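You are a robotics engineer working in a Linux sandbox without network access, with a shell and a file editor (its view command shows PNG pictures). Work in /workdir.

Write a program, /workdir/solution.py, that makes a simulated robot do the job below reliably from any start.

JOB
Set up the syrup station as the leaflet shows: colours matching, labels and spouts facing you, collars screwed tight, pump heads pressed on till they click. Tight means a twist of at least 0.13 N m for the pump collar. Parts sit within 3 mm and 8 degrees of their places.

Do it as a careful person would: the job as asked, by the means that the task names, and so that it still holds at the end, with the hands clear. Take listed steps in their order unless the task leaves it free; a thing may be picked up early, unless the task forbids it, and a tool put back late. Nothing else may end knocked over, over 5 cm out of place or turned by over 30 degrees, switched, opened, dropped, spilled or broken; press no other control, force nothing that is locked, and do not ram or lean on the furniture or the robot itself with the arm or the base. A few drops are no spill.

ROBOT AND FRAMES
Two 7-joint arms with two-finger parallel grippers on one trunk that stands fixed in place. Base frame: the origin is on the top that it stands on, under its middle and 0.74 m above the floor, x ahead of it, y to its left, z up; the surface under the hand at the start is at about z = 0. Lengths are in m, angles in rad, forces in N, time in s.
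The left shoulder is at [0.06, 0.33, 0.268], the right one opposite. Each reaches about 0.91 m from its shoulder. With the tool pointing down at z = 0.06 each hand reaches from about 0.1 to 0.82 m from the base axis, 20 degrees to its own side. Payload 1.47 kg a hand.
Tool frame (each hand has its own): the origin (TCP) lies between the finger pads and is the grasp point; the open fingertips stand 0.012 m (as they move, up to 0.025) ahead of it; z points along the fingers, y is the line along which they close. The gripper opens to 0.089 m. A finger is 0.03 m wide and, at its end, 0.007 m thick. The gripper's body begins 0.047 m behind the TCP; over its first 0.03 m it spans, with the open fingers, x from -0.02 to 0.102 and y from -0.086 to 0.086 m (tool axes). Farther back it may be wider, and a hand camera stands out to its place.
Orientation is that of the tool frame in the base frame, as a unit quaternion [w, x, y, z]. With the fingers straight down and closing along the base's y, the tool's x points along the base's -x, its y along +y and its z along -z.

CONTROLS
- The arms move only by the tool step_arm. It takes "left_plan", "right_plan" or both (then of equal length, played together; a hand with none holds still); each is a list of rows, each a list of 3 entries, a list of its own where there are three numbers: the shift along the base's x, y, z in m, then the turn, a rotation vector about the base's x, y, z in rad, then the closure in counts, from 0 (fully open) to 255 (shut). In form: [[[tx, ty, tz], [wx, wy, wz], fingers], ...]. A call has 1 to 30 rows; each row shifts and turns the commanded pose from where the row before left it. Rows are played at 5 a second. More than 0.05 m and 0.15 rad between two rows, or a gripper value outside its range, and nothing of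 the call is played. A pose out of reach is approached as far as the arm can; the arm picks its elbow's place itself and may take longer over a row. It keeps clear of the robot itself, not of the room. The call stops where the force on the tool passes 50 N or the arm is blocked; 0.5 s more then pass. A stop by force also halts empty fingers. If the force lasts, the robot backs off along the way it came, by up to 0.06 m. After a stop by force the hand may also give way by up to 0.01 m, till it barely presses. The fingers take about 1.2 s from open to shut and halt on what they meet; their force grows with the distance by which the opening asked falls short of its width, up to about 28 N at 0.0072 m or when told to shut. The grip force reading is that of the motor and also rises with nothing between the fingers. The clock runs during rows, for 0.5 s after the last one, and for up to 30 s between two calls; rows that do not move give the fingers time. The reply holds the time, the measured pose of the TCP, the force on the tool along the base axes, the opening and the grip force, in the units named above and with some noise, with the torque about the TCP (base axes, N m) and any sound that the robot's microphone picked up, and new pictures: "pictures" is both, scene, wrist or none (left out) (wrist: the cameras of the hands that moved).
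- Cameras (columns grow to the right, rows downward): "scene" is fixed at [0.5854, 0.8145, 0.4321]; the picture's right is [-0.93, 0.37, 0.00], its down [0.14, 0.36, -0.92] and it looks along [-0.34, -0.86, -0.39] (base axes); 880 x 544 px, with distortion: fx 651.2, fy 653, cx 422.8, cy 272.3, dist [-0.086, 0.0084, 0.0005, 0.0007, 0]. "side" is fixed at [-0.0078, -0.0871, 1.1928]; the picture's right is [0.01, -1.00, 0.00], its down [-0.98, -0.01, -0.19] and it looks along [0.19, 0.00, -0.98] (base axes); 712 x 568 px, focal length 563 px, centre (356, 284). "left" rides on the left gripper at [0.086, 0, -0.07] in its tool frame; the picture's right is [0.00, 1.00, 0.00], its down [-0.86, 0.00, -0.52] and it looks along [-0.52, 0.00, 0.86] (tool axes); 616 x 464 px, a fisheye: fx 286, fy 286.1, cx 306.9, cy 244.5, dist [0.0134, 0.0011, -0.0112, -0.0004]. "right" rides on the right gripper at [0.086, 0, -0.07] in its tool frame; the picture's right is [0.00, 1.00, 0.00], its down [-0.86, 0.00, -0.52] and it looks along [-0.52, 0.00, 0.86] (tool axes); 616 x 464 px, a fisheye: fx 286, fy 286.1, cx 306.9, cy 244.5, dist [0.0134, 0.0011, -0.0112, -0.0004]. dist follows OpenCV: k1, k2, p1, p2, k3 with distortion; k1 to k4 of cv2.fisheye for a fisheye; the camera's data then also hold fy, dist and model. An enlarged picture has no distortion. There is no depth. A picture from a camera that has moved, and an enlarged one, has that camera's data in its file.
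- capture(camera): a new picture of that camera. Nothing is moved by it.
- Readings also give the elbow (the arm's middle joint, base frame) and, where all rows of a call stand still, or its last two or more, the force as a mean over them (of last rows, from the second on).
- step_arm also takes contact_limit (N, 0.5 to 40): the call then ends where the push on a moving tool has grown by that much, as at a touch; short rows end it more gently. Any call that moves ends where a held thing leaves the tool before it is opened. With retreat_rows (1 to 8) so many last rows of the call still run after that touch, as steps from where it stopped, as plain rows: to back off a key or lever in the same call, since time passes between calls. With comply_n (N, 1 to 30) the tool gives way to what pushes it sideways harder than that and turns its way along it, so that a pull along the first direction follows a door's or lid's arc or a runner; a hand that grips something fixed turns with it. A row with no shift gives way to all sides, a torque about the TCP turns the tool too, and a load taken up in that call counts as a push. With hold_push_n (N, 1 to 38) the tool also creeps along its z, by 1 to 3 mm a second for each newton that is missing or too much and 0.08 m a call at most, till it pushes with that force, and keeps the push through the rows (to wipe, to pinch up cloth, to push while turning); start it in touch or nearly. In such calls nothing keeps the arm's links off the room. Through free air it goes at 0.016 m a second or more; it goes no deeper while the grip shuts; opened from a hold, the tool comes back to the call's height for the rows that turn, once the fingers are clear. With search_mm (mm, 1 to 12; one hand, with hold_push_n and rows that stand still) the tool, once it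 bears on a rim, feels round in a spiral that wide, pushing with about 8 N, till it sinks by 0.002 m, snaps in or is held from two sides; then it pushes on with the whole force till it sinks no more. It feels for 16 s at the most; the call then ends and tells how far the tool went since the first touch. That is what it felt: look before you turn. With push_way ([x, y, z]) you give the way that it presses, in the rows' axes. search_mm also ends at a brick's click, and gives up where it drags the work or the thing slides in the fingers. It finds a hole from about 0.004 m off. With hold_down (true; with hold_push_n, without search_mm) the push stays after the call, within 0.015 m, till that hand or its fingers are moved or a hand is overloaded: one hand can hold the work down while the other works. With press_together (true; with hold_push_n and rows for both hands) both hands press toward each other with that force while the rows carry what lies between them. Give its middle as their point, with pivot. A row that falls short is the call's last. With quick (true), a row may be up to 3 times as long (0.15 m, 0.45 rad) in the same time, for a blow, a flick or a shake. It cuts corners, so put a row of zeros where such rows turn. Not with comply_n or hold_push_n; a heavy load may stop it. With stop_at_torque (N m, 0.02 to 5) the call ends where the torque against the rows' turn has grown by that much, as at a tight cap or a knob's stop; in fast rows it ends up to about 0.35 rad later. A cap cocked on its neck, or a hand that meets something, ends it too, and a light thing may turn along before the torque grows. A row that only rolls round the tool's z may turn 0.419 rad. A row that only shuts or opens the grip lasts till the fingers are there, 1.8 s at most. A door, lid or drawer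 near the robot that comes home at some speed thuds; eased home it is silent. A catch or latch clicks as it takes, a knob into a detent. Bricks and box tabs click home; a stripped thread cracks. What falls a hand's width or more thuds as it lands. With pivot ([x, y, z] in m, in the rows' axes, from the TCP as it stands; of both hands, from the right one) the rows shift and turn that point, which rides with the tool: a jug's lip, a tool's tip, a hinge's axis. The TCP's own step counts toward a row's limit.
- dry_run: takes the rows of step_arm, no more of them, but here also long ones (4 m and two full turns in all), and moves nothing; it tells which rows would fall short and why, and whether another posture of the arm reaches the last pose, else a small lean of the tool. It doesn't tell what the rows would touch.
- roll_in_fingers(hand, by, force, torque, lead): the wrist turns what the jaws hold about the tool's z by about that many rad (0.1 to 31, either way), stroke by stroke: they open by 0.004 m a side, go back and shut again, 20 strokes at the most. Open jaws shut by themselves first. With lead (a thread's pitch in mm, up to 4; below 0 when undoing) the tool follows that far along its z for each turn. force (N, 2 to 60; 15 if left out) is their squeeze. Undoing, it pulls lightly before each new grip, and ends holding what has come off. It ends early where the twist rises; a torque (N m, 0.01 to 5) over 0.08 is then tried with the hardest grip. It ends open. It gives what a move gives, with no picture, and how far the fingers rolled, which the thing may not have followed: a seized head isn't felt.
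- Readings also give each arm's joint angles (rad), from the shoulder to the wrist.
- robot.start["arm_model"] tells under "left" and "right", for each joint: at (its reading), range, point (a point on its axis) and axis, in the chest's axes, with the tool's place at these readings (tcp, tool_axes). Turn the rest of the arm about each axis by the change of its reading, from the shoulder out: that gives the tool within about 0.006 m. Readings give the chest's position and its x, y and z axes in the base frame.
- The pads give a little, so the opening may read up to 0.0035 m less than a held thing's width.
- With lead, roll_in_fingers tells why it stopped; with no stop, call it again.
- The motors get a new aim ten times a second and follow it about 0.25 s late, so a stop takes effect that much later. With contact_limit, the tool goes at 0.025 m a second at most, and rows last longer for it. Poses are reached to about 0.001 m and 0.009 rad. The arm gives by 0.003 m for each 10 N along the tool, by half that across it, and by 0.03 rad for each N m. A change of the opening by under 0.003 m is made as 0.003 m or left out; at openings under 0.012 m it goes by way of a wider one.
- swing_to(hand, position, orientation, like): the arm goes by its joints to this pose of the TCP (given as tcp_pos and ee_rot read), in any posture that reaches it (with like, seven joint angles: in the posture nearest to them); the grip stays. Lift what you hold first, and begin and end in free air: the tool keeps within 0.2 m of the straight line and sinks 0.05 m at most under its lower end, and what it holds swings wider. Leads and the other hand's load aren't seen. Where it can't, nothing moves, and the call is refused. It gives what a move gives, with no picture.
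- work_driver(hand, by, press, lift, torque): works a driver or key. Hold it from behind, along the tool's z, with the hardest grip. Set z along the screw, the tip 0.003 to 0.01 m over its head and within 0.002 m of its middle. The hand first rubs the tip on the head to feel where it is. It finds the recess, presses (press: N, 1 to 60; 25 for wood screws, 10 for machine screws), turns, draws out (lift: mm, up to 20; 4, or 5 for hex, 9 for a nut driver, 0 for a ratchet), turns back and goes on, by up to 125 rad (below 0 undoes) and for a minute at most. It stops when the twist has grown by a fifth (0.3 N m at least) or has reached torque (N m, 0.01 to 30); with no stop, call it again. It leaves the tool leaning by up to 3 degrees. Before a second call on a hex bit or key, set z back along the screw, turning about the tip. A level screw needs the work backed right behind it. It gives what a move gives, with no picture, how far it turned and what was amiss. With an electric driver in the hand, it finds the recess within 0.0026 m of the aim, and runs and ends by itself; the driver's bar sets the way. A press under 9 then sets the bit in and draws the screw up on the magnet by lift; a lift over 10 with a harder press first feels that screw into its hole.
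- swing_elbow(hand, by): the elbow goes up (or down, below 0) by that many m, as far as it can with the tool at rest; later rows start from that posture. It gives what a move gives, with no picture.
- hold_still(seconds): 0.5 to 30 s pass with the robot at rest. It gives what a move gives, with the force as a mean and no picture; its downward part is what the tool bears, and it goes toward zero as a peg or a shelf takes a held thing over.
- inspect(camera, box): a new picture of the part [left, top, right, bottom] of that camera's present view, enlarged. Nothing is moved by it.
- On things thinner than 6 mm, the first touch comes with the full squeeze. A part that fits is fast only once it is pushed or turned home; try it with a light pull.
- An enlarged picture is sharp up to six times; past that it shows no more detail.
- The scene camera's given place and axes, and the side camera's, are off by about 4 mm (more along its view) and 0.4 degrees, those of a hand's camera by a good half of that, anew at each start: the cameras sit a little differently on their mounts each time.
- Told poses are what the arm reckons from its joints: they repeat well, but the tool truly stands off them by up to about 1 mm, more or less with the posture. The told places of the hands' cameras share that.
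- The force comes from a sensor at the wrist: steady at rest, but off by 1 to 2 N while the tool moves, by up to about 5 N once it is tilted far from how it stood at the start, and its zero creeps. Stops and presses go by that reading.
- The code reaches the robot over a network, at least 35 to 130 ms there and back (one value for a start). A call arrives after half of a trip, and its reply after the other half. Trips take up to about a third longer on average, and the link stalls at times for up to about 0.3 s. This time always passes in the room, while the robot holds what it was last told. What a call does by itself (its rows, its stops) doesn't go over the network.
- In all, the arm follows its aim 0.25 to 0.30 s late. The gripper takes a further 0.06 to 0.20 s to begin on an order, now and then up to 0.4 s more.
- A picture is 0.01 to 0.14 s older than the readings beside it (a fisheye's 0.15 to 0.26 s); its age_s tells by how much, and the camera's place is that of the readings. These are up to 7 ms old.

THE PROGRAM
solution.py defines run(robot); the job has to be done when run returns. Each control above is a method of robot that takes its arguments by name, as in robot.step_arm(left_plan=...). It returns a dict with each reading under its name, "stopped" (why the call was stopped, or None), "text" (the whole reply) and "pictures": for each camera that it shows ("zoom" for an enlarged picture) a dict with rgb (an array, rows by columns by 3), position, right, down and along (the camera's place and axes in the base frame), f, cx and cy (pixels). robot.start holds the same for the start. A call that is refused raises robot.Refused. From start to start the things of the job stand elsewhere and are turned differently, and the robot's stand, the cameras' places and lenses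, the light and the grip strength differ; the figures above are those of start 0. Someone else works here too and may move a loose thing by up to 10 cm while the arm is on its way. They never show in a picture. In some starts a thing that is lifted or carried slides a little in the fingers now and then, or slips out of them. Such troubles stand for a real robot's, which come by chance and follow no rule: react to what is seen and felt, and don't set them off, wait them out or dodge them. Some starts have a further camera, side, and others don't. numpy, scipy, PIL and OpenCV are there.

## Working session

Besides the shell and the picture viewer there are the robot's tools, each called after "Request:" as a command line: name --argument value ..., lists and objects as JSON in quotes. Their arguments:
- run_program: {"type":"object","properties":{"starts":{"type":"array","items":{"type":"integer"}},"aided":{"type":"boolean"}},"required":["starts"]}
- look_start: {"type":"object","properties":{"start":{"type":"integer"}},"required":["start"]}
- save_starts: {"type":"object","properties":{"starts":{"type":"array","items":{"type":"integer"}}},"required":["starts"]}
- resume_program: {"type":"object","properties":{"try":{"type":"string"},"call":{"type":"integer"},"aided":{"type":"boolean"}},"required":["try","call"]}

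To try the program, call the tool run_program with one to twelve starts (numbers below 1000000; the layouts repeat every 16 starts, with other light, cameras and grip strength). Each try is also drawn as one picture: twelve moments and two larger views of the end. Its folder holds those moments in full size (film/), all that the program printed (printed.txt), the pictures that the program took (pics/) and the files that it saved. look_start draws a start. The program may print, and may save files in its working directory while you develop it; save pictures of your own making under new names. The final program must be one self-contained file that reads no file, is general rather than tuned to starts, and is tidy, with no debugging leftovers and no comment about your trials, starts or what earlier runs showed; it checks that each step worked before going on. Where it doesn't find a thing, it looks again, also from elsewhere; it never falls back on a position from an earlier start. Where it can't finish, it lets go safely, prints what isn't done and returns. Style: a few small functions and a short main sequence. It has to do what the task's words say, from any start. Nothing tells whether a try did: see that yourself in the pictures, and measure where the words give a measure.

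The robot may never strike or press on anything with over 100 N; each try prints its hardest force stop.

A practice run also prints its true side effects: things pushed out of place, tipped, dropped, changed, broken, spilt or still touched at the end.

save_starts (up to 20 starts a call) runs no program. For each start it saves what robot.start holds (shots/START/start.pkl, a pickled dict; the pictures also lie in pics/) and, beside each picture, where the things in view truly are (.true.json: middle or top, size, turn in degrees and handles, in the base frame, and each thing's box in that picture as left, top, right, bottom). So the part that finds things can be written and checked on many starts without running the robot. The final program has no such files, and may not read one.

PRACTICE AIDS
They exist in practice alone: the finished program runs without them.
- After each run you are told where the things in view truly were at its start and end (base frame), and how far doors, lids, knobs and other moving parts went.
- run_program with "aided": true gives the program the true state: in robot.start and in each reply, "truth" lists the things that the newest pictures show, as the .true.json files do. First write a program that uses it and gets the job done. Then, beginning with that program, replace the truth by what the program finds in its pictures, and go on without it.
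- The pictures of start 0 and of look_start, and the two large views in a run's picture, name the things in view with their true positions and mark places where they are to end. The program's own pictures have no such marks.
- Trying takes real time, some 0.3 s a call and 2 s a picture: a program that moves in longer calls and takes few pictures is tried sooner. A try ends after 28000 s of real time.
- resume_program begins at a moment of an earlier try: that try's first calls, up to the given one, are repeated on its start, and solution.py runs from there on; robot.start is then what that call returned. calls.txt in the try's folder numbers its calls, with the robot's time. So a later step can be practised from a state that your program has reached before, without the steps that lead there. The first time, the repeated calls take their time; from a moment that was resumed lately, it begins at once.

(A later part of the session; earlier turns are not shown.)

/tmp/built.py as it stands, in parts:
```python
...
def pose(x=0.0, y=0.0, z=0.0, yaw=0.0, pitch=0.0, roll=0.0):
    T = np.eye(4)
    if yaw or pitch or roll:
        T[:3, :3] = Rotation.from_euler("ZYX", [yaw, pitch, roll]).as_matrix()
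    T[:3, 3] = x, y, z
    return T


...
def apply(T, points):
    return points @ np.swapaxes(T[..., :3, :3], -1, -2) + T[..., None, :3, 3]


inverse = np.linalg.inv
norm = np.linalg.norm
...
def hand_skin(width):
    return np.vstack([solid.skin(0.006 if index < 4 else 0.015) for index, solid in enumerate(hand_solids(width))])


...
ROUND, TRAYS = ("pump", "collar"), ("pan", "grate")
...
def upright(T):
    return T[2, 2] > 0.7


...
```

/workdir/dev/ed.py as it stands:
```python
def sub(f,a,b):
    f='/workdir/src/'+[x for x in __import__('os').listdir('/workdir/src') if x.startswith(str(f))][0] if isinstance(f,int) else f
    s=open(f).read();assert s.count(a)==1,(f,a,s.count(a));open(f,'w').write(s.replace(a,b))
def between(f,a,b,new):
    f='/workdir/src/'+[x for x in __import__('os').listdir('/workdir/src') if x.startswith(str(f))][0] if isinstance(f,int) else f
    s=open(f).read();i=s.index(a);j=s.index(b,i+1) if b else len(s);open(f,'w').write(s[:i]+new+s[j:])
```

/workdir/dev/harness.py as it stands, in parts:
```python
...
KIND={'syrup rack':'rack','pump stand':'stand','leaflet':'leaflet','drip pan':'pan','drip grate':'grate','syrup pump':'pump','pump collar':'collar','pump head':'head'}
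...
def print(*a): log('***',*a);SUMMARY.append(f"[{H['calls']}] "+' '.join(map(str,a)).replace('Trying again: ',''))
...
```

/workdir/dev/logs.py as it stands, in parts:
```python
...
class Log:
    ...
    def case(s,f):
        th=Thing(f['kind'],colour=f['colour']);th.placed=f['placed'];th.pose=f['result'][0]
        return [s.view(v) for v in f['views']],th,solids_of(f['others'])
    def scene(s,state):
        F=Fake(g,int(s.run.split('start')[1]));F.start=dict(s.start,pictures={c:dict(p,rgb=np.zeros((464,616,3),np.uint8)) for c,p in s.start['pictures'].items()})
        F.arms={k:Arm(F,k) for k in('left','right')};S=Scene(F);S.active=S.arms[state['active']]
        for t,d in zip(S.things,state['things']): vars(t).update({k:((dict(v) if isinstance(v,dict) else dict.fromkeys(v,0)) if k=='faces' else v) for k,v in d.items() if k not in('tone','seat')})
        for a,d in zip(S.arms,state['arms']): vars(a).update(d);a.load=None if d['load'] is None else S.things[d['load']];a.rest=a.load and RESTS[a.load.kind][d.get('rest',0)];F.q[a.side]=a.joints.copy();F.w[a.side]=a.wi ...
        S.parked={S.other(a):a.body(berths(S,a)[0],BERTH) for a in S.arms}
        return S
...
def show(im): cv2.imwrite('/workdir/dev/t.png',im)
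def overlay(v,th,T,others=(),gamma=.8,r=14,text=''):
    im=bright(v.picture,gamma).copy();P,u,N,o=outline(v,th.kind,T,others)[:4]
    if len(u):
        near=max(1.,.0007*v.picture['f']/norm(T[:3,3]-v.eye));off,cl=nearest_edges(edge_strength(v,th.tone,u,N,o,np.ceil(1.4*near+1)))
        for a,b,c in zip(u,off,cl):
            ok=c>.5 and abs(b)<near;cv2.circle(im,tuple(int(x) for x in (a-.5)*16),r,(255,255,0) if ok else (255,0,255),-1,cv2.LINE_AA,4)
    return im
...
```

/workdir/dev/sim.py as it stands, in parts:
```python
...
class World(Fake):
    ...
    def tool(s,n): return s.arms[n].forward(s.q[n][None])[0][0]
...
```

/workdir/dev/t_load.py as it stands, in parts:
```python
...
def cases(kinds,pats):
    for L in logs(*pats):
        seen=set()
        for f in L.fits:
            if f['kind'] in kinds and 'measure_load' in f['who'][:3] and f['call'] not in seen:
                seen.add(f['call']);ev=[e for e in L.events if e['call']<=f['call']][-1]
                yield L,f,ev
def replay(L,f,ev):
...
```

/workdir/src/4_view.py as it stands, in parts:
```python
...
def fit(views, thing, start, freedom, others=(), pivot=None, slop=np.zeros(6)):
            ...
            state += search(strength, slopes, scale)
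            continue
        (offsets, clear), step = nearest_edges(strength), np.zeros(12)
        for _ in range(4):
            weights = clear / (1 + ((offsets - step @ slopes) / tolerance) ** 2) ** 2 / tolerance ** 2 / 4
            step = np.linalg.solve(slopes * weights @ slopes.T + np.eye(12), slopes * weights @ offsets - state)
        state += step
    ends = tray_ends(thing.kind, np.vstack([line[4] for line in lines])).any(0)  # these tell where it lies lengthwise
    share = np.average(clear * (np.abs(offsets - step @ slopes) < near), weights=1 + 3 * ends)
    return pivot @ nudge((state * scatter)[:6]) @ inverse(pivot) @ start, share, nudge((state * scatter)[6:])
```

Request:
run_program --starts '[66,75,63,5,8,6,45,51,0,71]' --aided true

```text
start 66: the program ran to its end; ended at 443 s after 250 calls; force stops 0; side effects: none; picture: runs/037_start66/film.png
truly, at the start (base frame, m): drip pan middle [0.226, 0.255, 0.008], turned -177.0 degrees; drip grate middle [0.186, 0.043, 0.01], turned -101.0 degrees; small grenadine bottle middle [0.355, 0.112, 0.061], turned -78.0 degrees; syrup pump middle [0.223, -0.459, 0.076], turned -87.0 degrees; small mint bottle middle [0.052, -0.183, 0.061], turned 174.0 degrees; syrup pump middle [0.226, -0.534, 0.076], turned -87.0 degrees; small lemon bottle middle [0.482, 0.066, 0.061], turned -15.0 degrees; syrup pump middle [0.23, -0.609, 0.076], turned -87.0 degrees; pump collar middle [0.142, -0.282, 0.009], turned -95.0 degrees; pump head middle [0.301, -0.614, 0.014], turned 9.0 degrees; pump collar middle [0.436, -0.443, 0.009], turned -11.0 degrees; pump head middle [0.089, -0.493, 0.024], turned 8.0 degrees; pump collar middle [0.19, -0.13, 0.009], turned 55.0 degrees; pump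 head middle [0.332, -0.463, 0.014], turned -170.0 degrees; leaflet middle [0.593, -0.209, 0.133], turned -92.0 degrees; pump stand middle [0.161, -0.537, 0.05], turned -87.0 degrees
truly, at the end (base frame, m): drip pan middle [0.268, -0.25, 0.018], turned -90.0 degrees; drip grate middle [0.268, -0.25, 0.024], turned -90.0 degrees; small grenadine bottle middle [0.355, 0.112, 0.061], turned -78.0 degrees; syrup pump middle [0.223, -0.459, 0.076], turned -87.0 degrees; small mint bottle middle [0.052, -0.183, 0.061], turned 174.0 degrees; syrup pump middle [0.226, -0.534, 0.076], turned -87.0 degrees; small lemon bottle middle [0.482, 0.066, 0.061], turned -15.0 degrees; syrup pump middle [0.23, -0.609, 0.076], turned -87.0 degrees; pump collar middle [0.142, -0.282, 0.009], turned -95.0 degrees; pump head middle [0.301, -0.614, 0.014], turned 9.0 degrees; pump collar middle [0.436, -0.443, 0.009], turned -11.0 degrees; pump head middle [0.089, -0.493, 0.024], turned 8.0 degrees; pump collar middle [0.19, -0.13, 0.009], turned 55.0 degrees; pump head middle [0.332, -0.463, 0.014], turned -170.0 degrees; syrup rack middle [0.312, -0.25, 0.021], turned -90.0 degrees; leaflet middle [0.593, -0.209, 0.133], turned -92.0 degrees
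[91] the pan has slid between the jaws | [250] END pan [0. 0. 0.] t0 grate [0. 0. 4.] t0

start 75: the program ran to its end; ended at 671 s after 426 calls; force stops 0; side effects: none; picture: runs/037_start75/film.png
truly, at the start (base frame, m): drip pan middle [0.094, 0.032, 0.008], turned -90.0 degrees; drip grate middle [0.258, 0.066, 0.01], turned -96.0 degrees; small grenadine bottle middle [0.017, -0.184, 0.061], turned -122.0 degrees; syrup pump middle [0.189, -0.476, 0.076], turned -101.0 degrees; small mint bottle middle [0.35, -0.03, 0.061], turned -64.0 degrees; syrup pump middle [0.175, -0.549, 0.076], turned -101.0 degrees; small lemon bottle middle [0.389, 0.182, 0.061], turned -53.0 degrees; syrup pump middle [0.16, -0.623, 0.076], turned -101.0 degrees; pump collar middle [-0.08, -0.054, 0.009], turned 160.0 degrees; pump head middle [0.348, -0.693, 0.014], turned 81.0 degrees; pump collar middle [0.338, -0.46, 0.009], turned -7.0 degrees; pump head middle [0.091, -0.466, 0.024], turned -7.0 degrees; pump collar middle [0.389, -0.573, 0.009], turned -87.0 degrees; pump head middle [0.346, -0.333, 0.014], turned 132.0 degrees; pump stand middle [0.11, -0.537, 0.05], turned -101.0 degrees; leaflet middle [0.502, -0.27, 0.133], turned -90.0 degrees
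truly, at the end (base frame, m): drip pan middle [0.166, -0.247, 0.024], turned -90.0 degrees; drip grate middle [0.258, 0.066, 0.01], turned -96.0 degrees; small grenadine bottle middle [0.017, -0.184, 0.061], turned -122.0 degrees; syrup pump middle [0.189, -0.476, 0.076], turned -101.0 degrees; small mint bottle middle [0.35, -0.03, 0.061], turned -64.0 degrees; syrup pump middle [0.175, -0.549, 0.076], turned -101.0 degrees; small lemon bottle middle [0.389, 0.182, 0.061], turned -53.0 degrees; syrup pump middle [0.16, -0.623, 0.076], turned -101.0 degrees; pump collar middle [-0.08, -0.054, 0.009], turned 160.0 degrees; pump head middle [0.348, -0.693, 0.014], turned 81.0 degrees; pump collar middle [0.338, -0.46, 0.009], turned -7.0 degrees; pump head middle [0.091, -0.466, 0.024], turned -7.0 degrees; pump collar middle [0.389, -0.573, 0.009], turned -87.0 degrees; pump head middle [0.346, -0.333, 0.014], turned 132.0 degrees
[419] the left hand was stopped on its way down | [421] there is no room to handle the pan | [421] Stopped: the pan won't go into its place | [426] Not done: pan, grate, red bottle, green bottle, yellow bottle, pump, pump, pump, collar, collar, collar, red head, green head, yellow head

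start 63: the program ran to its end; ended at 386 s after 230 calls; force stops 0; side effects: none; picture: runs/037_start63/film.png
truly, at the start (base frame, m): drip pan middle [0.198, 0.482, 0.008], turned -90.0 degrees; drip grate middle [0.278, 0.477, 0.01], turned -86.0 degrees; small grenadine bottle middle [0.471, 0.295, 0.061], turned -8.0 degrees; syrup pump middle [0.323, -0.065, 0.076], turned -90.0 degrees; small mint bottle middle [0.093, 0.189, 0.061], turned -69.0 degrees; syrup pump middle [0.323, -0.14, 0.076], turned -90.0 degrees; small lemon bottle middle [0.379, 0.444, 0.061], turned -158.0 degrees; syrup pump middle [0.323, -0.215, 0.076], turned -90.0 degrees; pump collar middle [0.169, 0.135, 0.009], turned 157.0 degrees; pump head middle [0.32, -0.345, 0.014], turned -24.0 degrees; pump collar middle [0.089, 0.45, 0.009], turned -93.0 degrees; pump head middle [0.104, -0.185, 0.014], turned 51.0 degrees; pump collar middle [0.46, -0.093, 0.009], turned -137.0 degrees; pump head middle [0.226, -0.218, 0.024], turned -87.0 degrees; pump stand middle [0.258, -0.14, 0.05], turned -90.0 degrees; leaflet middle [0.634, 0.208, 0.133], turned -89.0 degrees
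truly, at the end (base frame, m): drip pan middle [0.268, 0.155, 0.018], turned -91.0 degrees; drip grate middle [0.267, 0.155, 0.024], turned 89.0 degrees; small grenadine bottle middle [0.471, 0.295, 0.061], turned -8.0 degrees; syrup pump middle [0.323, -0.065, 0.076], turned -90.0 degrees; small mint bottle middle [0.093, 0.189, 0.061], turned -69.0 degrees; syrup pump middle [0.323, -0.14, 0.076], turned -90.0 degrees; small lemon bottle middle [0.379, 0.444, 0.061], turned -158.0 degrees; syrup pump middle [0.323, -0.215, 0.076], turned -90.0 degrees; pump collar middle [0.169, 0.135, 0.009], turned 157.0 degrees; pump head middle [0.32, -0.345, 0.014], turned -24.0 degrees; pump collar middle [0.089, 0.45, 0.009], turned -93.0 degrees; pump head middle [0.104, -0.185, 0.014], turned 51.0 degrees; pump collar middle [0.46, -0.093, 0.009], turned -137.0 degrees; pump head middle [0.226, -0.218, 0.024], turned -87.0 degrees; syrup rack middle [0.312, 0.155, 0.021], turned -91.0 degrees; pump stand middle [0.258, -0.14, 0.05], turned -90.0 degrees
[230] END pan [ 0.  -0.8  0. ] t0 grate [-1.  -0.8  4. ] t0

start 5: the program ran to its end; ended at 431 s after 245 calls; force stops 0; side effects: none; picture: runs/037_start5/film.png
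truly, at the start (base frame, m): drip pan middle [0.426, 0.574, 0.008], turned 42.0 degrees; drip grate middle [0.752, 0.375, 0.01], turned -137.0 degrees; small grenadine bottle middle [0.538, 0.347, 0.061], turned -157.0 degrees; syrup pump middle [0.269, -0.108, 0.076], turned -150.0 degrees; small mint bottle middle [0.342, 0.312, 0.061], turned -37.0 degrees; syrup pump middle [0.204, -0.146, 0.076], turned -150.0 degrees; small lemon bottle middle [0.556, 0.47, 0.061], turned 97.0 degrees; syrup pump middle [0.139, -0.183, 0.076], turned -150.0 degrees; pump collar middle [0.605, 0.232, 0.009], turned -45.0 degrees; pump head middle [0.204, -0.05, 0.024], turned -133.0 degrees; pump collar middle [0.235, 0.362, 0.009], turned -71.0 degrees; pump head middle [-0.048, 0.113, 0.014], turned -86.0 degrees; pump collar middle [0.1, 0.226, 0.009], turned 17.0 degrees; pump head middle [0.564, 0.146, 0.014], turned -52.0 degrees; leaflet middle [0.572, -0.066, 0.133], turned -142.0 degrees; syrup rack middle [0.397, 0.168, 0.021], turned -135.0 degrees
truly, at the end (base frame, m): drip pan middle [0.367, 0.2, 0.018], turned -135.0 degrees; drip grate middle [0.367, 0.2, 0.024], turned -135.0 degrees; small grenadine bottle middle [0.538, 0.347, 0.061], turned -157.0 degrees; syrup pump middle [0.269, -0.108, 0.076], turned -150.0 degrees; small mint bottle middle [0.342, 0.312, 0.061], turned -37.0 degrees; syrup pump middle [0.204, -0.146, 0.076], turned -150.0 degrees; small lemon bottle middle [0.556, 0.47, 0.061], turned 97.0 degrees; syrup pump middle [0.139, -0.183, 0.076], turned -150.0 degrees; pump collar middle [0.605, 0.232, 0.009], turned -45.0 degrees; pump head middle [0.204, -0.05, 0.024], turned -133.0 degrees; pump collar middle [0.235, 0.362, 0.009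], turned -71.0 degrees; pump head middle [-0.048, 0.113, 0.014], turned -86.0 degrees; pump collar middle [0.1, 0.226, 0.009], turned 17.0 degrees; pump head middle [0.564, 0.146, 0.014], turned -52.0 degrees; syrup rack middle [0.397, 0.168, 0.021], turned -135.0 degrees; leaflet middle [0.572, -0.066, 0.133], turned -142.0 degrees
[245] END pan [0.2 1.4 0. ] t0 grate [0.2 1.4 4. ] t0

start 8: the program ran to its end; ended at 541 s after 366 calls; force stops 0; side effects: none; picture: runs/037_start8/film.png
truly, at the start (base frame, m): drip pan middle [0.024, 0.545, 0.008], turned 113.0 degrees; drip grate middle [0.274, 0.477, 0.01], turned -17.0 degrees; small grenadine bottle middle [0.277, 0.604, 0.061], turned -174.0 degrees; syrup pump middle [0.223, 0.035, 0.076], turned -90.0 degrees; small mint bottle middle [0.348, 0.241, 0.061], turned 29.0 degrees; syrup pump middle [0.223, -0.04, 0.076], turned -90.0 degrees; small lemon bottle middle [0.373, 0.658, 0.061], turned 136.0 degrees; syrup pump middle [0.223, -0.115, 0.076], turned -90.0 degrees; pump collar middle [0.081, 0.237, 0.009], turned -141.0 degrees; pump head middle [0.34, 0.053, 0.014], turned -7.0 degrees; pump collar middle [-0.054, 0.077, 0.009], turned 34.0 degrees; pump head middle [0.047, -0.183, 0.014], turned 50.0 degrees; pump collar middle [0.28, 0.067, 0.009], turned -177.0 degrees; pump head middle [-0.005, 0.17, 0.014], turned -22.0 degrees; leaflet middle [0.512, 0.293, 0.133], turned -92.0 degrees; pump stand middle [0.158, -0.04, 0.05], turned -90.0 degrees
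truly, at the end (base frame, m): drip pan middle [0.169, 0.247, 0.021], turned 90.0 degrees; drip grate middle [0.274, 0.477, 0.01], turned -17.0 degrees; small grenadine bottle middle [0.277, 0.604, 0.061], turned -174.0 degrees; syrup pump middle [0.223, 0.035, 0.076], turned -90.0 degrees; small mint bottle middle [0.348, 0.241, 0.061], turned 29.0 degrees; syrup pump middle [0.223, -0.04, 0.076], turned -90.0 degrees; small lemon bottle middle [0.373, 0.658, 0.061], turned 136.0 degrees; syrup pump middle [0.223, -0.115, 0.076], turned -90.0 degrees; pump collar middle [0.081, 0.237, 0.009], turned -141.0 degrees; pump head middle [0.34, 0.053, 0.014], turned -7.0 degrees; pump collar middle [-0.054, 0.077, 0.009], turned 34.0 degrees; pump head middle [0.047, -0.183, 0.014], turned 50.0 degrees; pump collar middle [0.28, 0.067, 0.009], turned -177.0 degrees; pump head middle [-0.005, 0.17, 0.014], turned -22.0 degrees
[120] the pan has slid between the jaws | [337] there is no room to handle the pan | [189] the pan is not where it was | [359] the right hand was stopped on its way down | [361] Stopped: the pan won't go into its place | [366] Not done: pan, grate, red bottle, green bottle, yellow bottle, pump, pump, pump, collar, collar, collar, red head, green head, yellow head

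start 6: the program ran to its end; ended at 430 s after 244 calls; force stops 0; side effects: none; picture: runs/037_start6/film.png
truly, at the start (base frame, m): drip pan middle [0.099, 0.547, 0.008], turned -163.0 degrees; drip grate middle [0.281, 0.561, 0.01], turned -87.0 degrees; small grenadine bottle middle [0.41, 0.466, 0.061], turned 68.0 degrees; syrup pump middle [0.323, 0.024, 0.076], turned -90.0 degrees; small mint bottle middle [0.298, 0.764, 0.061], turned 75.0 degrees; syrup pump middle [0.324, -0.051, 0.076], turned -90.0 degrees; small lemon bottle middle [0.399, 0.681, 0.061], turned -85.0 degrees; syrup pump middle [0.324, -0.126, 0.076], turned -90.0 degrees; pump collar middle [0.152, 0.201, 0.009], turned -126.0 degrees; pump head middle [0.185, -0.213, 0.014], turned -72.0 degrees; pump collar middle [0.17, 0.377, 0.009], turned -66.0 degrees; pump head middle [0.063, 0.091, 0.014], turned -177.0 degrees; pump collar middle [0.386, -0.026, 0.009], turned -120.0 degrees; pump head middle [0.143, 0.097, 0.014], turned 138.0 degrees; leaflet middle [0.585, 0.138, 0.133], turned -79.0 degrees; pump stand middle [0.258, -0.051, 0.05], turned -90.0 degrees
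truly, at the end (base frame, m): drip pan middle [0.268, 0.251, 0.018], turned 90.0 degrees; drip grate middle [0.268, 0.25, 0.024], turned -90.0 degrees; small grenadine bottle middle [0.41, 0.466, 0.061], turned 68.0 degrees; syrup pump middle [0.323, 0.024, 0.076], turned -90.0 degrees; small mint bottle middle [0.298, 0.764, 0.061], turned 75.0 degrees; syrup pump middle [0.324, -0.051, 0.076], turned -90.0 degrees; small lemon bottle middle [0.399, 0.681, 0.061], turned -85.0 degrees; syrup pump middle [0.324, -0.126, 0.076], turned -90.0 degrees; pump collar middle [0.152, 0.201, 0.009], turned -126.0 degrees; pump head middle [0.185, -0.213, 0.014], turned -72.0 degrees; pump collar middle [0.17, 0.377, 0.009], turned -66.0 degrees; pump head middle [0.063, 0.091, 0.014], turned -177.0 degrees; pump collar middle [0.386, -0.026, 0.009], turned -120.0 degrees; pump head middle [0.143, 0.097, 0.014], turned 138.0 degrees; syrup rack middle [0.312, 0.25, 0.021], turned -90.0 degrees; leaflet middle [0.585, 0.138, 0.133], turned -79.0 degrees
[244] END pan [0. 1. 0.] t0 grate [0. 0. 4.] t0

start 45: the program ran to its end; ended at 493 s after 283 calls; force stops 0; side effects: none; picture: runs/037_start45/film.png
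truly, at the start (base frame, m): drip pan middle [0.201, 0.566, 0.008], turned -88.0 degrees; drip grate middle [0.278, 0.57, 0.01], turned -90.0 degrees; small grenadine bottle middle [0.353, 0.476, 0.061], turned -86.0 degrees; syrup pump middle [0.335, 0.031, 0.076], turned -98.0 degrees; small mint bottle middle [0.446, 0.394, 0.061], turned 180.0 degrees; syrup pump middle [0.325, -0.044, 0.076], turned -98.0 degrees; small lemon bottle middle [0.479, 0.605, 0.061], turned 24.0 degrees; syrup pump middle [0.314, -0.118, 0.076], turned -98.0 degrees; pump collar middle [0.093, 0.418, 0.009], turned -151.0 degrees; pump head middle [0.292, -0.245, 0.014], turned -91.0 degrees; pump collar middle [0.183, 0.167, 0.009], turned 18.0 degrees; pump head middle [0.082, 0.244, 0.014], turned -103.0 degrees; pump collar middle [0.076, 0.069, 0.009], turned -23.0 degrees; pump head middle [0.039, 0.139, 0.014], turned -89.0 degrees; pump stand middle [0.26, -0.034, 0.05], turned -98.0 degrees; leaflet middle [0.61, 0.305, 0.133], turned -88.0 degrees
truly, at the end (base frame, m): drip pan middle [0.268, 0.251, 0.018], turned -90.0 degrees; drip grate middle [0.267, 0.251, 0.024], turned 90.0 degrees; small grenadine bottle middle [0.353, 0.476, 0.061], turned -86.0 degrees; syrup pump middle [0.335, 0.031, 0.076], turned -98.0 degrees; small mint bottle middle [0.446, 0.394, 0.061], turned 180.0 degrees; syrup pump middle [0.325, -0.044, 0.076], turned -98.0 degrees; small lemon bottle middle [0.479, 0.605, 0.061], turned 24.0 degrees; syrup pump middle [0.314, -0.118, 0.076], turned -98.0 degrees; pump collar middle [0.093, 0.418, 0.009], turned -151.0 degrees; pump head middle [0.292, -0.245, 0.014], turned -91.0 degrees; pump collar middle [0.183, 0.167, 0.009], turned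 18.0 degrees; pump head middle [0.082, 0.244, 0.014], turned -103.0 degrees; pump collar middle [0.076, 0.069, 0.009], turned -23.0 degrees; pump head middle [0.039, 0.139, 0.014], turned -89.0 degrees; syrup rack middle [0.312, 0.25, 0.021], turned -90.0 degrees; pump stand middle [0.26, -0.034, 0.05], turned -98.0 degrees
[96] The pan has slipped out of the jaws. | [283] END pan [0. 1. 0.] t0 grate [-1.  1.  4.] t0

start 51: the program ran to its end; ended at 512 s after 261 calls; force stops 0; side effects: none; picture: runs/037_start51/film.png
truly, at the start (base frame, m): drip pan middle [0.193, 0.282, 0.008], turned -91.0 degrees; drip grate middle [0.3, 0.341, 0.01], turned -100.0 degrees; small grenadine bottle middle [0.416, 0.273, 0.061], turned 19.0 degrees; syrup pump middle [0.356, -0.214, 0.076], turned -92.0 degrees; small mint bottle middle [0.039, 0.106, 0.061], turned -15.0 degrees; syrup pump middle [0.353, -0.289, 0.076], turned -92.0 degrees; small lemon bottle middle [0.548, 0.407, 0.061], turned 117.0 degrees; syrup pump middle [0.35, -0.364, 0.076], turned -92.0 degrees; pump collar middle [0.138, 0.016, 0.009], turned 52.0 degrees; pump head middle [0.362, -0.461, 0.014], turned -58.0 degrees; pump collar middle [0.432, -0.187, 0.009], turned 36.0 degrees; pump head middle [0.244, -0.262, 0.024], turned -78.0 degrees; pump collar middle [0.172, 0.095, 0.009], turned 30.0 degrees; pump head middle [0.464, 0.078, 0.014], turned 148.0 degrees; pump stand middle [0.288, -0.286, 0.05], turned -92.0 degrees; syrup rack middle [0.312, 0.0, 0.021], turned -90.0 degrees
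truly, at the end (base frame, m): drip pan middle [0.268, 0.001, 0.018], turned 90.0 degrees; drip grate middle [0.268, 0.001, 0.024], turned 90.0 degrees; small grenadine bottle middle [0.416, 0.273, 0.061], turned 19.0 degrees; syrup pump middle [0.356, -0.214, 0.076], turned -92.0 degrees; small mint bottle middle [0.039, 0.106, 0.061], turned -15.0 degrees; syrup pump middle [0.353, -0.289, 0.076], turned -92.0 degrees; small lemon bottle middle [0.548, 0.407, 0.061], turned 117.0 degrees; syrup pump middle [0.35, -0.364, 0.076], turned -92.0 degrees; pump collar middle [0.138, 0.016, 0.009], turned 52.0 degrees; pump head middle [0.362, -0.461, 0.014], turned -58.0 degrees; pump collar middle [0.432, -0.187, 0.009], turned 36.0 degrees; pump head middle [0.244, -0.262, 0.024], turned -78.0 degrees; pump collar middle [0.172, 0.095, 0.009], turned 30.0 degrees; pump head middle [0.464, 0.078, 0.014], turned 148.0 degrees; syrup rack middle [0.312, 0.0, 0.021], turned -90.0 degrees; pump stand middle [0.288, -0.286, 0.05], turned -92.0 degrees
[261] END pan [0. 1. 0.] t0 grate [0. 1. 4.] t0

start 0: the program ran to its end; ended at 446 s after 253 calls; force stops 0; side effects: none; picture: runs/037_start0/film.png
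truly, at the start (base frame, m): drip pan middle [0.102, 0.213, 0.008], turned -178.0 degrees; drip grate middle [0.319, 0.293, 0.01], turned -101.0 degrees; small grenadine bottle middle [0.553, 0.224, 0.061], turned 163.0 degrees; syrup pump middle [0.323, -0.265, 0.076], turned -90.0 degrees; small mint bottle middle [0.423, 0.206, 0.061], turned 90.0 degrees; syrup pump middle [0.323, -0.34, 0.076], turned -90.0 degrees; small lemon bottle middle [0.456, 0.392, 0.061], turned -92.0 degrees; syrup pump middle [0.323, -0.415, 0.076], turned -90.0 degrees; pump collar middle [0.18, -0.16, 0.009], turned -141.0 degrees; pump head middle [0.205, -0.531, 0.014], turned -93.0 degrees; pump collar middle [0.126, 0.101, 0.009], turned 134.0 degrees; pump head middle [0.092, -0.161, 0.014], turned 129.0 degrees; pump collar middle [0.083, -0.065, 0.009], turned -30.0 degrees; pump head middle [0.406, -0.298, 0.014], turned -115.0 degrees; syrup rack middle [0.312, -0.05, 0.021], turned -90.0 degrees; leaflet middle [0.586, -0.1, 0.133], turned -91.0 degrees
truly, at the end (base frame, m): drip pan middle [0.268, -0.051, 0.018], turned 90.0 degrees; drip grate middle [0.267, -0.051, 0.024], turned -90.0 degrees; small grenadine bottle middle [0.553, 0.224, 0.061], turned 163.0 degrees; syrup pump middle [0.323, -0.265, 0.076], turned -90.0 degrees; small mint bottle middle [0.423, 0.206, 0.061], turned 90.0 degrees; syrup pump middle [0.323, -0.34, 0.076], turned -90.0 degrees; small lemon bottle middle [0.456, 0.392, 0.061], turned -92.0 degrees; syrup pump middle [0.323, -0.415, 0.076], turned -90.0 degrees; pump collar middle [0.18, -0.16, 0.009], turned -141.0 degrees; pump head middle [0.205, -0.531, 0.014], turned -93.0 degrees; pump collar middle [0.126, 0.101, 0.009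], turned 134.0 degrees; pump head middle [0.092, -0.161, 0.014], turned 129.0 degrees; pump collar middle [0.083, -0.065, 0.009], turned -30.0 degrees; pump head middle [0.406, -0.298, 0.014], turned -115.0 degrees; syrup rack middle [0.312, -0.05, 0.021], turned -90.0 degrees; leaflet middle [0.586, -0.1, 0.133], turned -91.0 degrees
[253] END pan [ 0. -1.  0.] t0 grate [-1. -1.  4.] t0

start 71: the program ran to its end; ended at 467 s after 248 calls; force stops 0; side effects: none; picture: runs/037_start71/film.png
truly, at the start (base frame, m): drip pan middle [0.198, 0.293, 0.008], turned -73.0 degrees; drip grate middle [0.322, 0.253, 0.01], turned -87.0 degrees; small grenadine bottle middle [0.453, 0.224, 0.061], turned 90.0 degrees; syrup pump middle [0.299, -0.294, 0.076], turned -76.0 degrees; small mint bottle middle [0.451, 0.406, 0.061], turned -98.0 degrees; syrup pump middle [0.317, -0.367, 0.076], turned -76.0 degrees; small lemon bottle middle [0.08, 0.204, 0.061], turned 100.0 degrees; syrup pump middle [0.336, -0.44, 0.076], turned -76.0 degrees; pump collar middle [0.155, 0.007, 0.009], turned 105.0 degrees; pump head middle [0.229, -0.361, 0.024], turned -82.0 degrees; pump collar middle [0.211, 0.132, 0.009], turned 84.0 degrees; pump head middle [0.19, -0.477, 0.024], turned 7.0 degrees; pump collar middle [0.153, -0.14, 0.009], turned -165.0 degrees; pump head middle [0.475, -0.324, 0.014], turned 61.0 degrees; pump stand middle [0.254, -0.383, 0.05], turned -76.0 degrees; syrup rack middle [0.312, -0.05, 0.021], turned -90.0 degrees
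truly, at the end (base frame, m): drip pan middle [0.268, -0.053, 0.018], turned 90.0 degrees; drip grate middle [0.267, -0.052, 0.024], turned -90.0 degrees; small grenadine bottle middle [0.453, 0.224, 0.061], turned 90.0 degrees; syrup pump middle [0.299, -0.294, 0.076], turned -76.0 degrees; small mint bottle middle [0.451, 0.406, 0.061], turned -98.0 degrees; syrup pump middle [0.317, -0.367, 0.076], turned -76.0 degrees; small lemon bottle middle [0.08, 0.204, 0.061], turned 100.0 degrees; syrup pump middle [0.336, -0.44, 0.076], turned -76.0 degrees; pump collar middle [0.155, 0.007, 0.009], turned 105.0 degrees; pump head middle [0.229, -0.361, 0.024], turned -82.0 degrees; pump collar middle [0.211, 0.132, 0.009], turned 84.0 degrees; pump head middle [0.19, -0.477, 0.024], turned 7.0 degrees; pump collar middle [0.153, -0.14, 0.009], turned -165.0 degrees; pump head middle [0.475, -0.324, 0.014], turned 61.0 degrees; syrup rack middle [0.312, -0.051, 0.021], turned -90.0 degrees; pump stand middle [0.254, -0.383, 0.05], turned -76.0 degrees
[248] END pan [ 0. -2.  0.] t0 grate [-1. -1.  4.] t0
```

```bash
. /workdir/dev/env; cd /workdir; for r in runs/037_*; do echo -n "$(basename $r | cut -c10-): "; grep "proud ->\|MISDROP\|ERROR\|downhill\|slide_in" $r/log.txt | head -32 | sed -e 's/^[^]]*] //' -e 's/ force.*//' -e 's/ cpu.*//' -e 's/proud -> p\?g\?[a-z]* //' -e 's/slide_in -> tool-target/SL/' -e 's/downhill ->/DH/' -e 's/  */ /g' | tr '\n' ' '; echo; done
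```

```text
0: MISDROP pan (0.0035, 0) 4.8 3.4 5.2 5.0 4.8 DH [-0. -8. 0.] 5.0 2.0 1.2 1.1 2.9 -1.2 DH [0. 8. 0.] -1.0 -1.3 ERROR [-2. 1.7 0. 0.9] SL [-2.9 -2.9 -1.1] -1.4 
45: MISDROP pan (-0.0035, 0) 3.1 4.3 4.2 4.2 4.2 DH [3. 8. 0.] 3.3 3.2 4.3 4.4 2.3 1.9 DH [3. 0. 0.] 0.2 -0.1 ERROR [ 0. 5.3 0. -3.7] SL [-4.6 -3.8 -0.3] -0.0 
5: MISDROP pan (0, 0.008) 5.5 5.3 5.5 3.9 5.3 DH [ 3. -8. 0.] 5.3 2.6 1.5 3.6 1.5 3.8 DH [ 0. -8. 0.] 2.8 2.7 1.9 3.5 1.5 3.7 DH [ 0. -8. 0.] 2.6 -0.5 ERROR [ 2. -4.3 0. -2.1] SL [ 0.7 6.3 -2.7] -0.5 
51: MISDROP pan (0.0035, 0) 2.0 3.1 3.3 2.7 3.0 DH [ 3. -0. 0.] 2.0 1.9 3.3 3.1 3.2 3.1 DH [-0. 8. 0.] 2.2 2.0 1.0 1.2 -1.1 -1.0 DH [ 3. -0. 0.] -1.3 -1.3 ERROR [-2. -4.3 0. -0.9] SL [-3. 5.2 -2.2] -0.6 
6: MISDROP pan (0.0035, 0) 2.1 3.6 3.1 3.2 2.9 DH [-0. 8. 0.] 1.7 2.1 0.9 0.8 -0.8 -1.1 DH [ 3. -0. 0.] -1.0 -1.1 ERROR [ 0. -2.5 0. 6. ] SL [-4.6 3.5 1.2] -1.1 
63: MISDROP pan (-0.0035, 0) 2.4 3.4 3.7 1.7 1.4 DH [ 3. -0. 0.] 2.5 -0.5 ERROR [ 0. 2.1 0. -5.2] SL [-3.9 5.4 -2.2] -0.8 
66: MISDROP pan (0, 0.008) 4.7 5.0 5.0 3.7 4.8 DH [3. 0. 0.] 4.9 2.2 5.0 7.2 1.1 3.5 DH [3. 0. 0.] 2.1 2.1 4.8 3.0 -1.2 -1.0 DH [3. 0. 0.] -1.1 -1.2 ERROR [ 0. -1.3 0. -7. ] SL [-2.7 0.4 -0.4] -1.0 
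71: MISDROP pan (-0.0035, 0) 2.3 3.4 3.4 3.7 1.6 DH [0. 8. 0.] 2.3 2.6 3.3 3.6 1.3 -0.9 DH [ 3. -0. 0.] -0.9 -0.8 ERROR [-2. -1.3 0. 1.6] SL [-3.4 0.2 -1.3] -0.9 
75: MISDROP pan (0, 0.008) 5.0 5.2 5.1 4.8 5.0 4.9 5.1 5.0 5.1 5.0 5.0 5.0 5.0 5.1 5.1 5.1 5.0 
8: MISDROP pan (0, -0.008) 2.8 3.7 2.6 3.8 2.9 3.8 2.8 3.8 2.9 3.7 2.8 3.9 
```

```bash
. /workdir/dev/env; cd /workdir; dev/lg 037_start75 112 150 330 | grep -v "look_for\|scan loc\|choose_view\|SWING\|load " | head -14;  dev/lg 037_start8 135 200 330 | grep -v "look_for\|scan loc\|choose_view\|SWING\|load " | head -22
```

```text
[112 178s] MISDROP pan (0, 0.008)
[117 185s] ==== advance pan 7 cpu 35 rss 225
[117 185s] go_over pan l c3.5 pitch0 sw-0.5 sh5 at [ 166.9 -250.2 55. ]
[126 199s] reach locate l rack ok 0.91 at [ 210.4 -250.6 0. ] moved [-0.5 -0.3 0. ] err [-1.6 -0.6 0. ] 0.1deg 
[130 206s] in row 15 (left hand): touch [([ 0.5, -0.6, 0.3])] 
[130 206s] proud -> pan 5.0 force [ 0.5 -0.6 0.3]
[132 210s] step_arm stopped: None [([ 0.1, -0.1, -0.4])] time: 209.5
[132 210s] *** Trying again: the left hand was stopped on its way down
[134 213s] ==== advance pan 7 cpu 36 rss 225
[134 213s] go_over pan l c5.1 pitch0 sw-0.5 sh5 at [ 166.4 -250.7 55. ]
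[143 226s] reach locate l rack ok 0.91 at [ 210.5 -250.7 0. ] moved [ 0.1 -0.1 0. ] err [-1.5 -0.7 0. ] 0.1deg 
[147 233s] in row 15 (left hand): touch [([ 0.2, -0.6, -0.3])] 
[147 233s] proud -> pan 5.2 force [ 0.2 -0.6 -0.3]
[149 236s] step_arm stopped: None [([ 0.6, -0.4, -0.5])] time: 236.1
[135 172s] go_over pan NONE
[135 172s] *** Trying again: there is no room to handle the pan
[135 172s] ==== advance pan 7 cpu 44 rss 213
[138 174s] go_over pan NONE
[138 174s] *** Trying again: there is no room to handle the pan
[138 174s] ==== advance pan 7 cpu 45 rss 213
[141 176s] go_over pan NONE
[141 176s] *** Trying again: there is no room to handle the pan
[141 176s] ==== advance pan 7 cpu 46 rss 213
[144 178s] go_over pan NONE
[144 178s] *** Trying again: there is no room to handle the pan
[144 178s] ==== advance pan 7 cpu 47 rss 213
[147 181s] go_over pan NONE
[147 181s] *** Trying again: there is no room to handle the pan
[147 181s] ==== advance pan 7 cpu 48 rss 213
[150 183s] go_over pan NONE
[150 183s] *** Trying again: there is no room to handle the pan
[150 183s] ==== advance pan 7 cpu 49 rss 213
[153 185s] go_over pan NONE
[153 185s] *** Trying again: there is no room to handle the pan
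[153 185s] ==== advance pan 7 cpu 51 rss 213
[156 187s] go_over pan l c2.7 pitch14 sw0.0 sh0 at [ 275.5 -220.5 32.7]
```

```bash
. /workdir/dev/env; cd /workdir; dev/lg 037_start8 112 200 170 | grep -v "choose_view\|SWING\|====\|no room\|NONE" | head -50
```

```text
[112 153s] go_over pan l c1.2 pitch14 sw0.0 sh0 at [143.6 170.9 48.9]
[120 161s] load pan 0.57 0.57 0.63 0.47 0.54 0.19 0.77 0.57 shift [-16.6 -0. -40.8] turn [ -0. -25. -0.2] width 2.7 err [ 0.3 5.4 44.9] 0.1deg !!
[120 161s] *** Trying again: the pan has slid between the jaws
[123 163s] load pan 0.53 0.56 0.63 0.44 0.57 0.27 0.59 0.66 shift [ 0.1 -0.1 0. ] turn [-0. -0. -0.] width 2.7 err [ 0.5 5.3 45. ] 0.1deg !!
[126 165s] load pan 0.56 0.54 0.58 0.41 0.67 0.41 0.57 0.72 shift [ 0. -0.1 -0. ] turn [ 0. 0. -0.] width 2.7 err [ 0.6 5.3 45. ] 0.1deg tilt 1 !!
[129 167s] load pan 0.53 0.56 0.62 0.56 0.57 0.28 0.45 0.66 shift [ 0. -0. -0.] turn [ 0. 0. -0.] width 2.7 err [ 0.6 5.2 45. ] 0.1deg tilt 1 !!
[132 170s] load pan 0.56 0.59 0.68 0.39 0.55 0.24 0.55 0.73 shift [ 0. 0. -0.] turn [ 0. 0. -0.] width 2.7 err [ 0.6 5.2 45. ] 0.1deg tilt 1 !!
[135 172s] load pan 0.59 0.55 0.67 0.44 0.58 0.30 0.57 0.73 shift [0. 0. 0.] turn [0. 0. 0.] width 2.7 err [ 0.6 5.2 45. ] 0.1deg tilt 1 !!
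[138 174s] load pan 0.59 0.57 0.56 0.49 0.62 0.24 0.53 0.71 shift [ 0. -0. -0.] turn [ 0. -0. 0.] width 2.7 err [ 0.6 5.1 45. ] 0.1deg tilt 1 !!
[141 176s] load pan 0.61 0.60 0.65 0.49 0.57 0.39 0.54 0.73 shift [-0. -0. -0.] turn [ 0. 0. -0.] width 2.7 err [ 0.6 5.2 45. ] 0.1deg tilt 1 !!
[144 178s] load pan 0.60 0.62 0.65 0.43 0.60 0.41 0.57 0.67 shift [-0. 0. 0.] turn [-0. -0. -0.] width 2.7 err [ 0.6 5.2 45. ] 0.1deg tilt 1 !!
[147 181s] load pan 0.66 0.54 0.57 0.48 0.67 0.37 0.55 0.71 shift [ 0. -0. 0.] turn [ 0. -0. -0.] width 2.7 err [ 0.6 5.2 45. ] 0.1deg tilt 1 !!
[150 183s] load pan 0.53 0.54 0.61 0.50 0.48 0.33 0.59 0.72 shift [-0. 0. 0.] turn [-0. -0. 0.] width 2.7 err [ 0.6 5.2 45. ] 0.1deg tilt 1 !!
[153 185s] load pan 0.59 0.54 0.58 0.43 0.60 0.30 0.64 0.67 shift [0. 0. 0.] turn [-0. -0. 0.] width 2.7 err [ 0.6 5.2 44.9] 0.1deg tilt 1 !!
[156 187s] load pan 0.56 0.57 0.64 0.50 0.49 0.46 0.48 0.54 shift [15. 0.3 40.5] turn [ 0. 25.1 0.2] width 2.7 err [0.3 0.7 1.9] -0.0deg tilt 1
[156 187s] go_over pan l c2.7 pitch14 sw0.0 sh0 at [ 275.5 -220.5 32.7]
[162 195s] load pan 0.63 0.60 0.67 0.41 0.46 0.32 0.45 0.65 shift [-0.2 0.5 0.2] turn [-0. -0.1 0.1] width 3.2 err [-0.7 0.5 2.1] 0.2deg tilt 1
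[166 207s] in row 6 (left hand): touch [([0.1, 1.2, 1.2])] 
[172 214s] look_for locate l pan ok 0.85 at [ 300.5 -140.1 0. ] moved [-0.3 0.8 0. ] err [0.5 0.9 0. ] 0.3deg 
[172 214s] go_over pan r c2.6 pitch0 sw0.0 sh0 at [324.8 -95. 30.4]
[189 246s] reach locate r pan NO 0.00 at [ 300.5 -140.1 0. ] moved [0. 0. 0.] err [-23.5 96.9 0. ] 0.3deg !!
[189 246s] *** Trying again: the pan is not where it was
[194 250s] look_for locate r pan ok 0.62 at [ 325.8 -236.6 0. ] moved [-1. -1.2 0. ] err [1.8 0.4 0. ] 0.3deg 
[194 250s] go_over pan r c2.9 pitch0 sw0.0 sh0 at [ 350. -191.4 30.4]
```

```bash
. /workdir/dev/env; cd /workdir; cat > /tmp/a.py <<'E'
import sys;sys.path.insert(0,'/workdir/dev')
from logs import *
L=Log('037_start8')
fs=[f for f in L.fits if f['call']==120 and 'measure_load' in f['who'][:3]]
ims=[]
for f in (fs[0],fs[6]):
    v,th,o=L.case(f);ims.append(overlay(v[0],th,f['result'][0],o,r=24));print(f['result'][1])
show(np.hstack(ims))
S=L.scene(L.states[135]);arm=S.arms[0];th=arm.load
T=arm.tool@inverse(arm.grasp)@inverse(arm.tool)
print('lowest finger',apply(inverse(arm.grasp),hand_skin(.003))[:,2].min()*1e3, 'first',apply(inverse(arm.first_grasp),hand_skin(.003))[:,2].min()*1e3)
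E
python /tmp/a.py
```

```text
0.5721227416285762
0.7744729638812918
lowest finger -0.7122431257510463 first 5.499999999999977
```

View /workdir/dev/t.png

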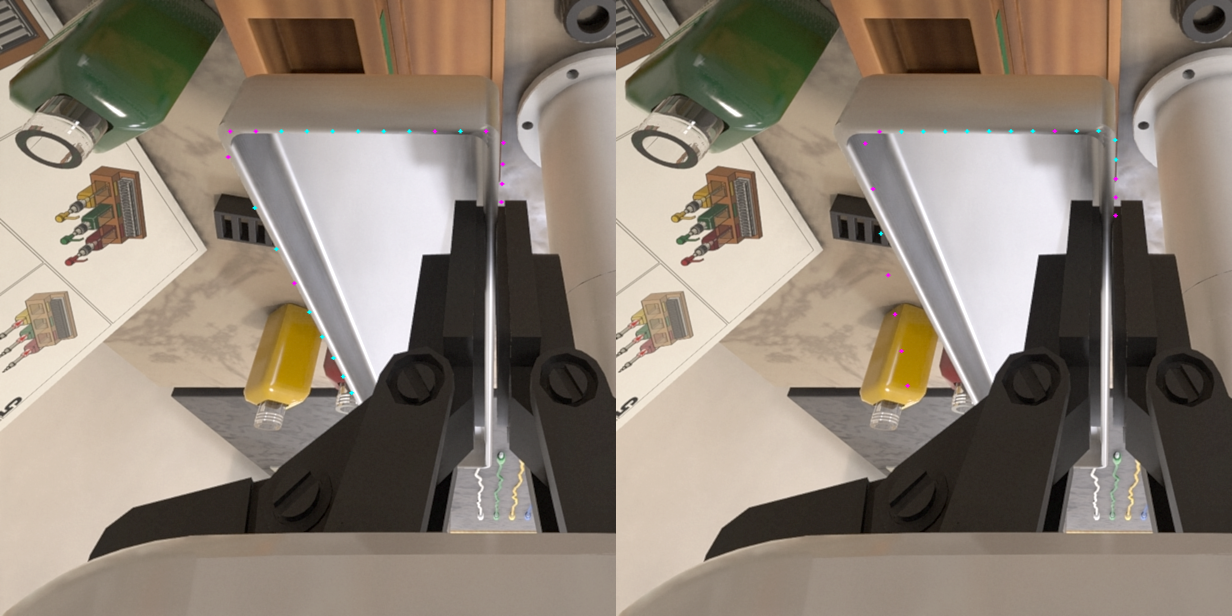

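```bash
. /workdir/dev/env; cd /workdir; cat dev/t_load.py
```

```text
"""replay measure_load on logged cases. usage: t_load.py kinds npics logs..."""
import sys;sys.path.insert(0,'/workdir/dev')
from logs import *
def cases(kinds,pats):
    for L in logs(*pats):
        seen=set()
        for f in L.fits:
            if f['kind'] in kinds and 'measure_load' in f['who'][:3] and f['call'] not in seen:
                seen.add(f['call']);ev=[e for e in L.events if e['call']<=f['call']][-1]
                yield L,f,ev
def replay(L,f,ev):
    S=L.scene(ev['state']);arm=[a for a in S.arms if a.load and a.load.kind==f['kind']][0];v=L.view(f['views'][0])
    g['enlarge']=lambda *a:v;shares=[];F=fit
    def fit2(*a,**k):
        r=F(*a,**k);shares.append(r[1]);return r
    g['fit']=fit2;G=arm.grasp.copy()
    if arm.first_grasp is None: arm.first_grasp=G
    try: g['measure_load'](S,arm,v);ok=True
    except g['Failed']: ok=False
    g['fit']=F
    return S,arm,v,G,shares,ok
if __name__=='__main__':
    out=[]
    for L,f,ev in cases(sys.argv[1].split(','),sys.argv[3:]):
        S,arm,v,G,shares,ok=replay(L,f,ev);th=arm.load;d,T,t=nearest(f['truth'],th.kind,th.pose)
        name=f"{L.run.replace('_start','/')}:{f['call']}"
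        print(name,th,'' if ok else 'FAIL',' '.join('%.2f'%s for s in shares),'shift',(arm.grasp-G)[:3,3]*1e3,'turn',np.degrees(Rotation.from_matrix(arm.grasp[:3,:3]@G[:3,:3].T).as_rotvec()),*(('err',(th.pose-T)[:3,3]*1e3,'tilt',t['tilt']) if d<.05 else ()))
        out.append(crop(overlay(v,th,th.pose,S.cover(th),.6),v,th,th.pose,int(__import__('os').environ.get('SZ',380)),name))
    n=int(sys.argv[2])
    if n: show(mosaic(out[::max(1,len(out)//n)][:n],min(n,4)))
```

```bash
. /workdir/dev/env; cd /workdir; cat > dev/t_tilt.py <<'E'
"""tray in-hand: tilt and position errors over logged cases"""
import sys;sys.path.insert(0,'/workdir/dev')
from t_load import *
rows=[]
for L,f,ev in cases(TRAYS,sys.argv[1:]):
    if f['call']>400: continue
    try: S,arm,v,G,shares,ok=replay(L,f,ev)
    except KeyError: continue
    th=arm.load;c=[t for t in f['truth'] if KIND.get(t['name'])==th.kind]
    if not c or not upright(th.pose): continue
    t=c[0];mid=apply(th.pose,np.array([[0,0,.008 if th.kind=='pan' else .01]]))[0];e=th.pose[:3,:3].T@(mid-np.array(t['centre']))*1e3
    tilt=np.degrees(np.arccos(min(1,th.pose[2,2])))-t['tilt'];rows.append((th.kind=='pan',*e,tilt,shares[0]))
    if abs(tilt)>3 or norm(e)>7: print(f"{L.run}:{f['call']}",th,' '.join('%.2f'%s for s in shares),e,'%.0f'%tilt,'true',t['tilt'])
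r=np.array(rows)
for k in(1,0): x=r[r[:,0]==k];print('pan' if k else 'grate',len(x),'median',np.median(np.abs(x[:,1:5]),0),'p90',np.percentile(np.abs(x[:,1:5]),90,0),'share',np.round(np.percentile(x[:,5],[5,50])*100))
E
time timeout 280 python dev/t_tilt.py 037 036 034 032| tail -40 | cut -c1-130 > /tmp/old.txt; grep -c . /tmp/old.txt; grep -v 037_start8 /tmp/old.txt
python - <<'E'
import sys;sys.path.insert(0,'/workdir/dev')
from ed import *
sub(4,"weights=1 + 3 * ends)","weights=np.where(ends, np.clip((~ends).sum() / (ends.sum() + 1), 1, 4), 1))")
E
timeout 280 python dev/t_tilt.py 037 036 034 032 | tail -40| cut -c1-130
```

```text
20
036_start74:191 grate 0.51 0.77 0.50 0.63 0.58 0.54 0.20 0.51 [ 0.6 -9.2 -1. ] 0 true 0
034_start63:190 grate 0.56 0.81 0.51 0.56 0.57 0.49 0.16 0.56 [ -0.5 -10.2   0.3] 0 true 0
032_start34:105 pan 0.74 0.75 0.83 0.68 0.68 0.08 0.71 0.73 [0.1 4.7 5.4] -6 true 6
032_start34:119 pan 0.79 0.84 0.79 0.78 0.76 0.19 0.67 0.79 [0.4 4.6 5. ] 4 true 1
032_start41:100 pan 0.67 0.60 0.74 0.40 0.75 0.04 0.84 0.67 [  0.4 -18.9  35. ] 28 true 0
032_start45:101 pan 0.71 0.73 0.70 0.67 0.47 0.12 0.67 0.71 [ 0.4 -1.9  6.9] -3 true 3
pan 110 median [0.5 0.8 1.2 0.6] p90 [ 1.  20.  38.3 24.1] share [45. 72.]
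grate 75 median [0.5 0.6 0.7 0.2] p90 [1.2 2.1 1.4 0.5] share [56. 84.]
037_start8:126 pan 0.54 0.54 0.65 0.33 0.48 0.34 0.42 0.61 [ -0.7 -20.   38.4] 24 true 1
037_start8:141 pan 0.57 0.58 0.68 0.38 0.43 0.27 0.42 0.62 [ -0.7 -20.4  39.4] 24 true 1
037_start8:150 pan 0.53 0.54 0.62 0.39 0.39 0.25 0.49 0.62 [ -0.7 -20.4  39.3] 24 true 1
036_start74:191 grate 0.51 0.77 0.50 0.63 0.58 0.54 0.20 0.51 [ 0.6 -9.2 -1. ] 0 true 0
034_start63:190 grate 0.56 0.81 0.51 0.56 0.57 0.49 0.16 0.56 [ -0.5 -10.2   0.3] 0 true 0
032_start45:101 pan 0.65 0.68 0.72 0.64 0.42 0.17 0.57 0.65 [ 0.4 -1.9  6.9] -3 true 3
pan 110 median [0.4 0.7 1.2 0.5] p90 [1.  2.1 3.1 1.2] share [49. 68.]
grate 75 median [0.5 0.6 0.7 0.2] p90 [1.2 2.1 1.4 0.5] share [56. 84.]
real	1m20.273s
user	1m16.451s
sys	0m2.972s
```

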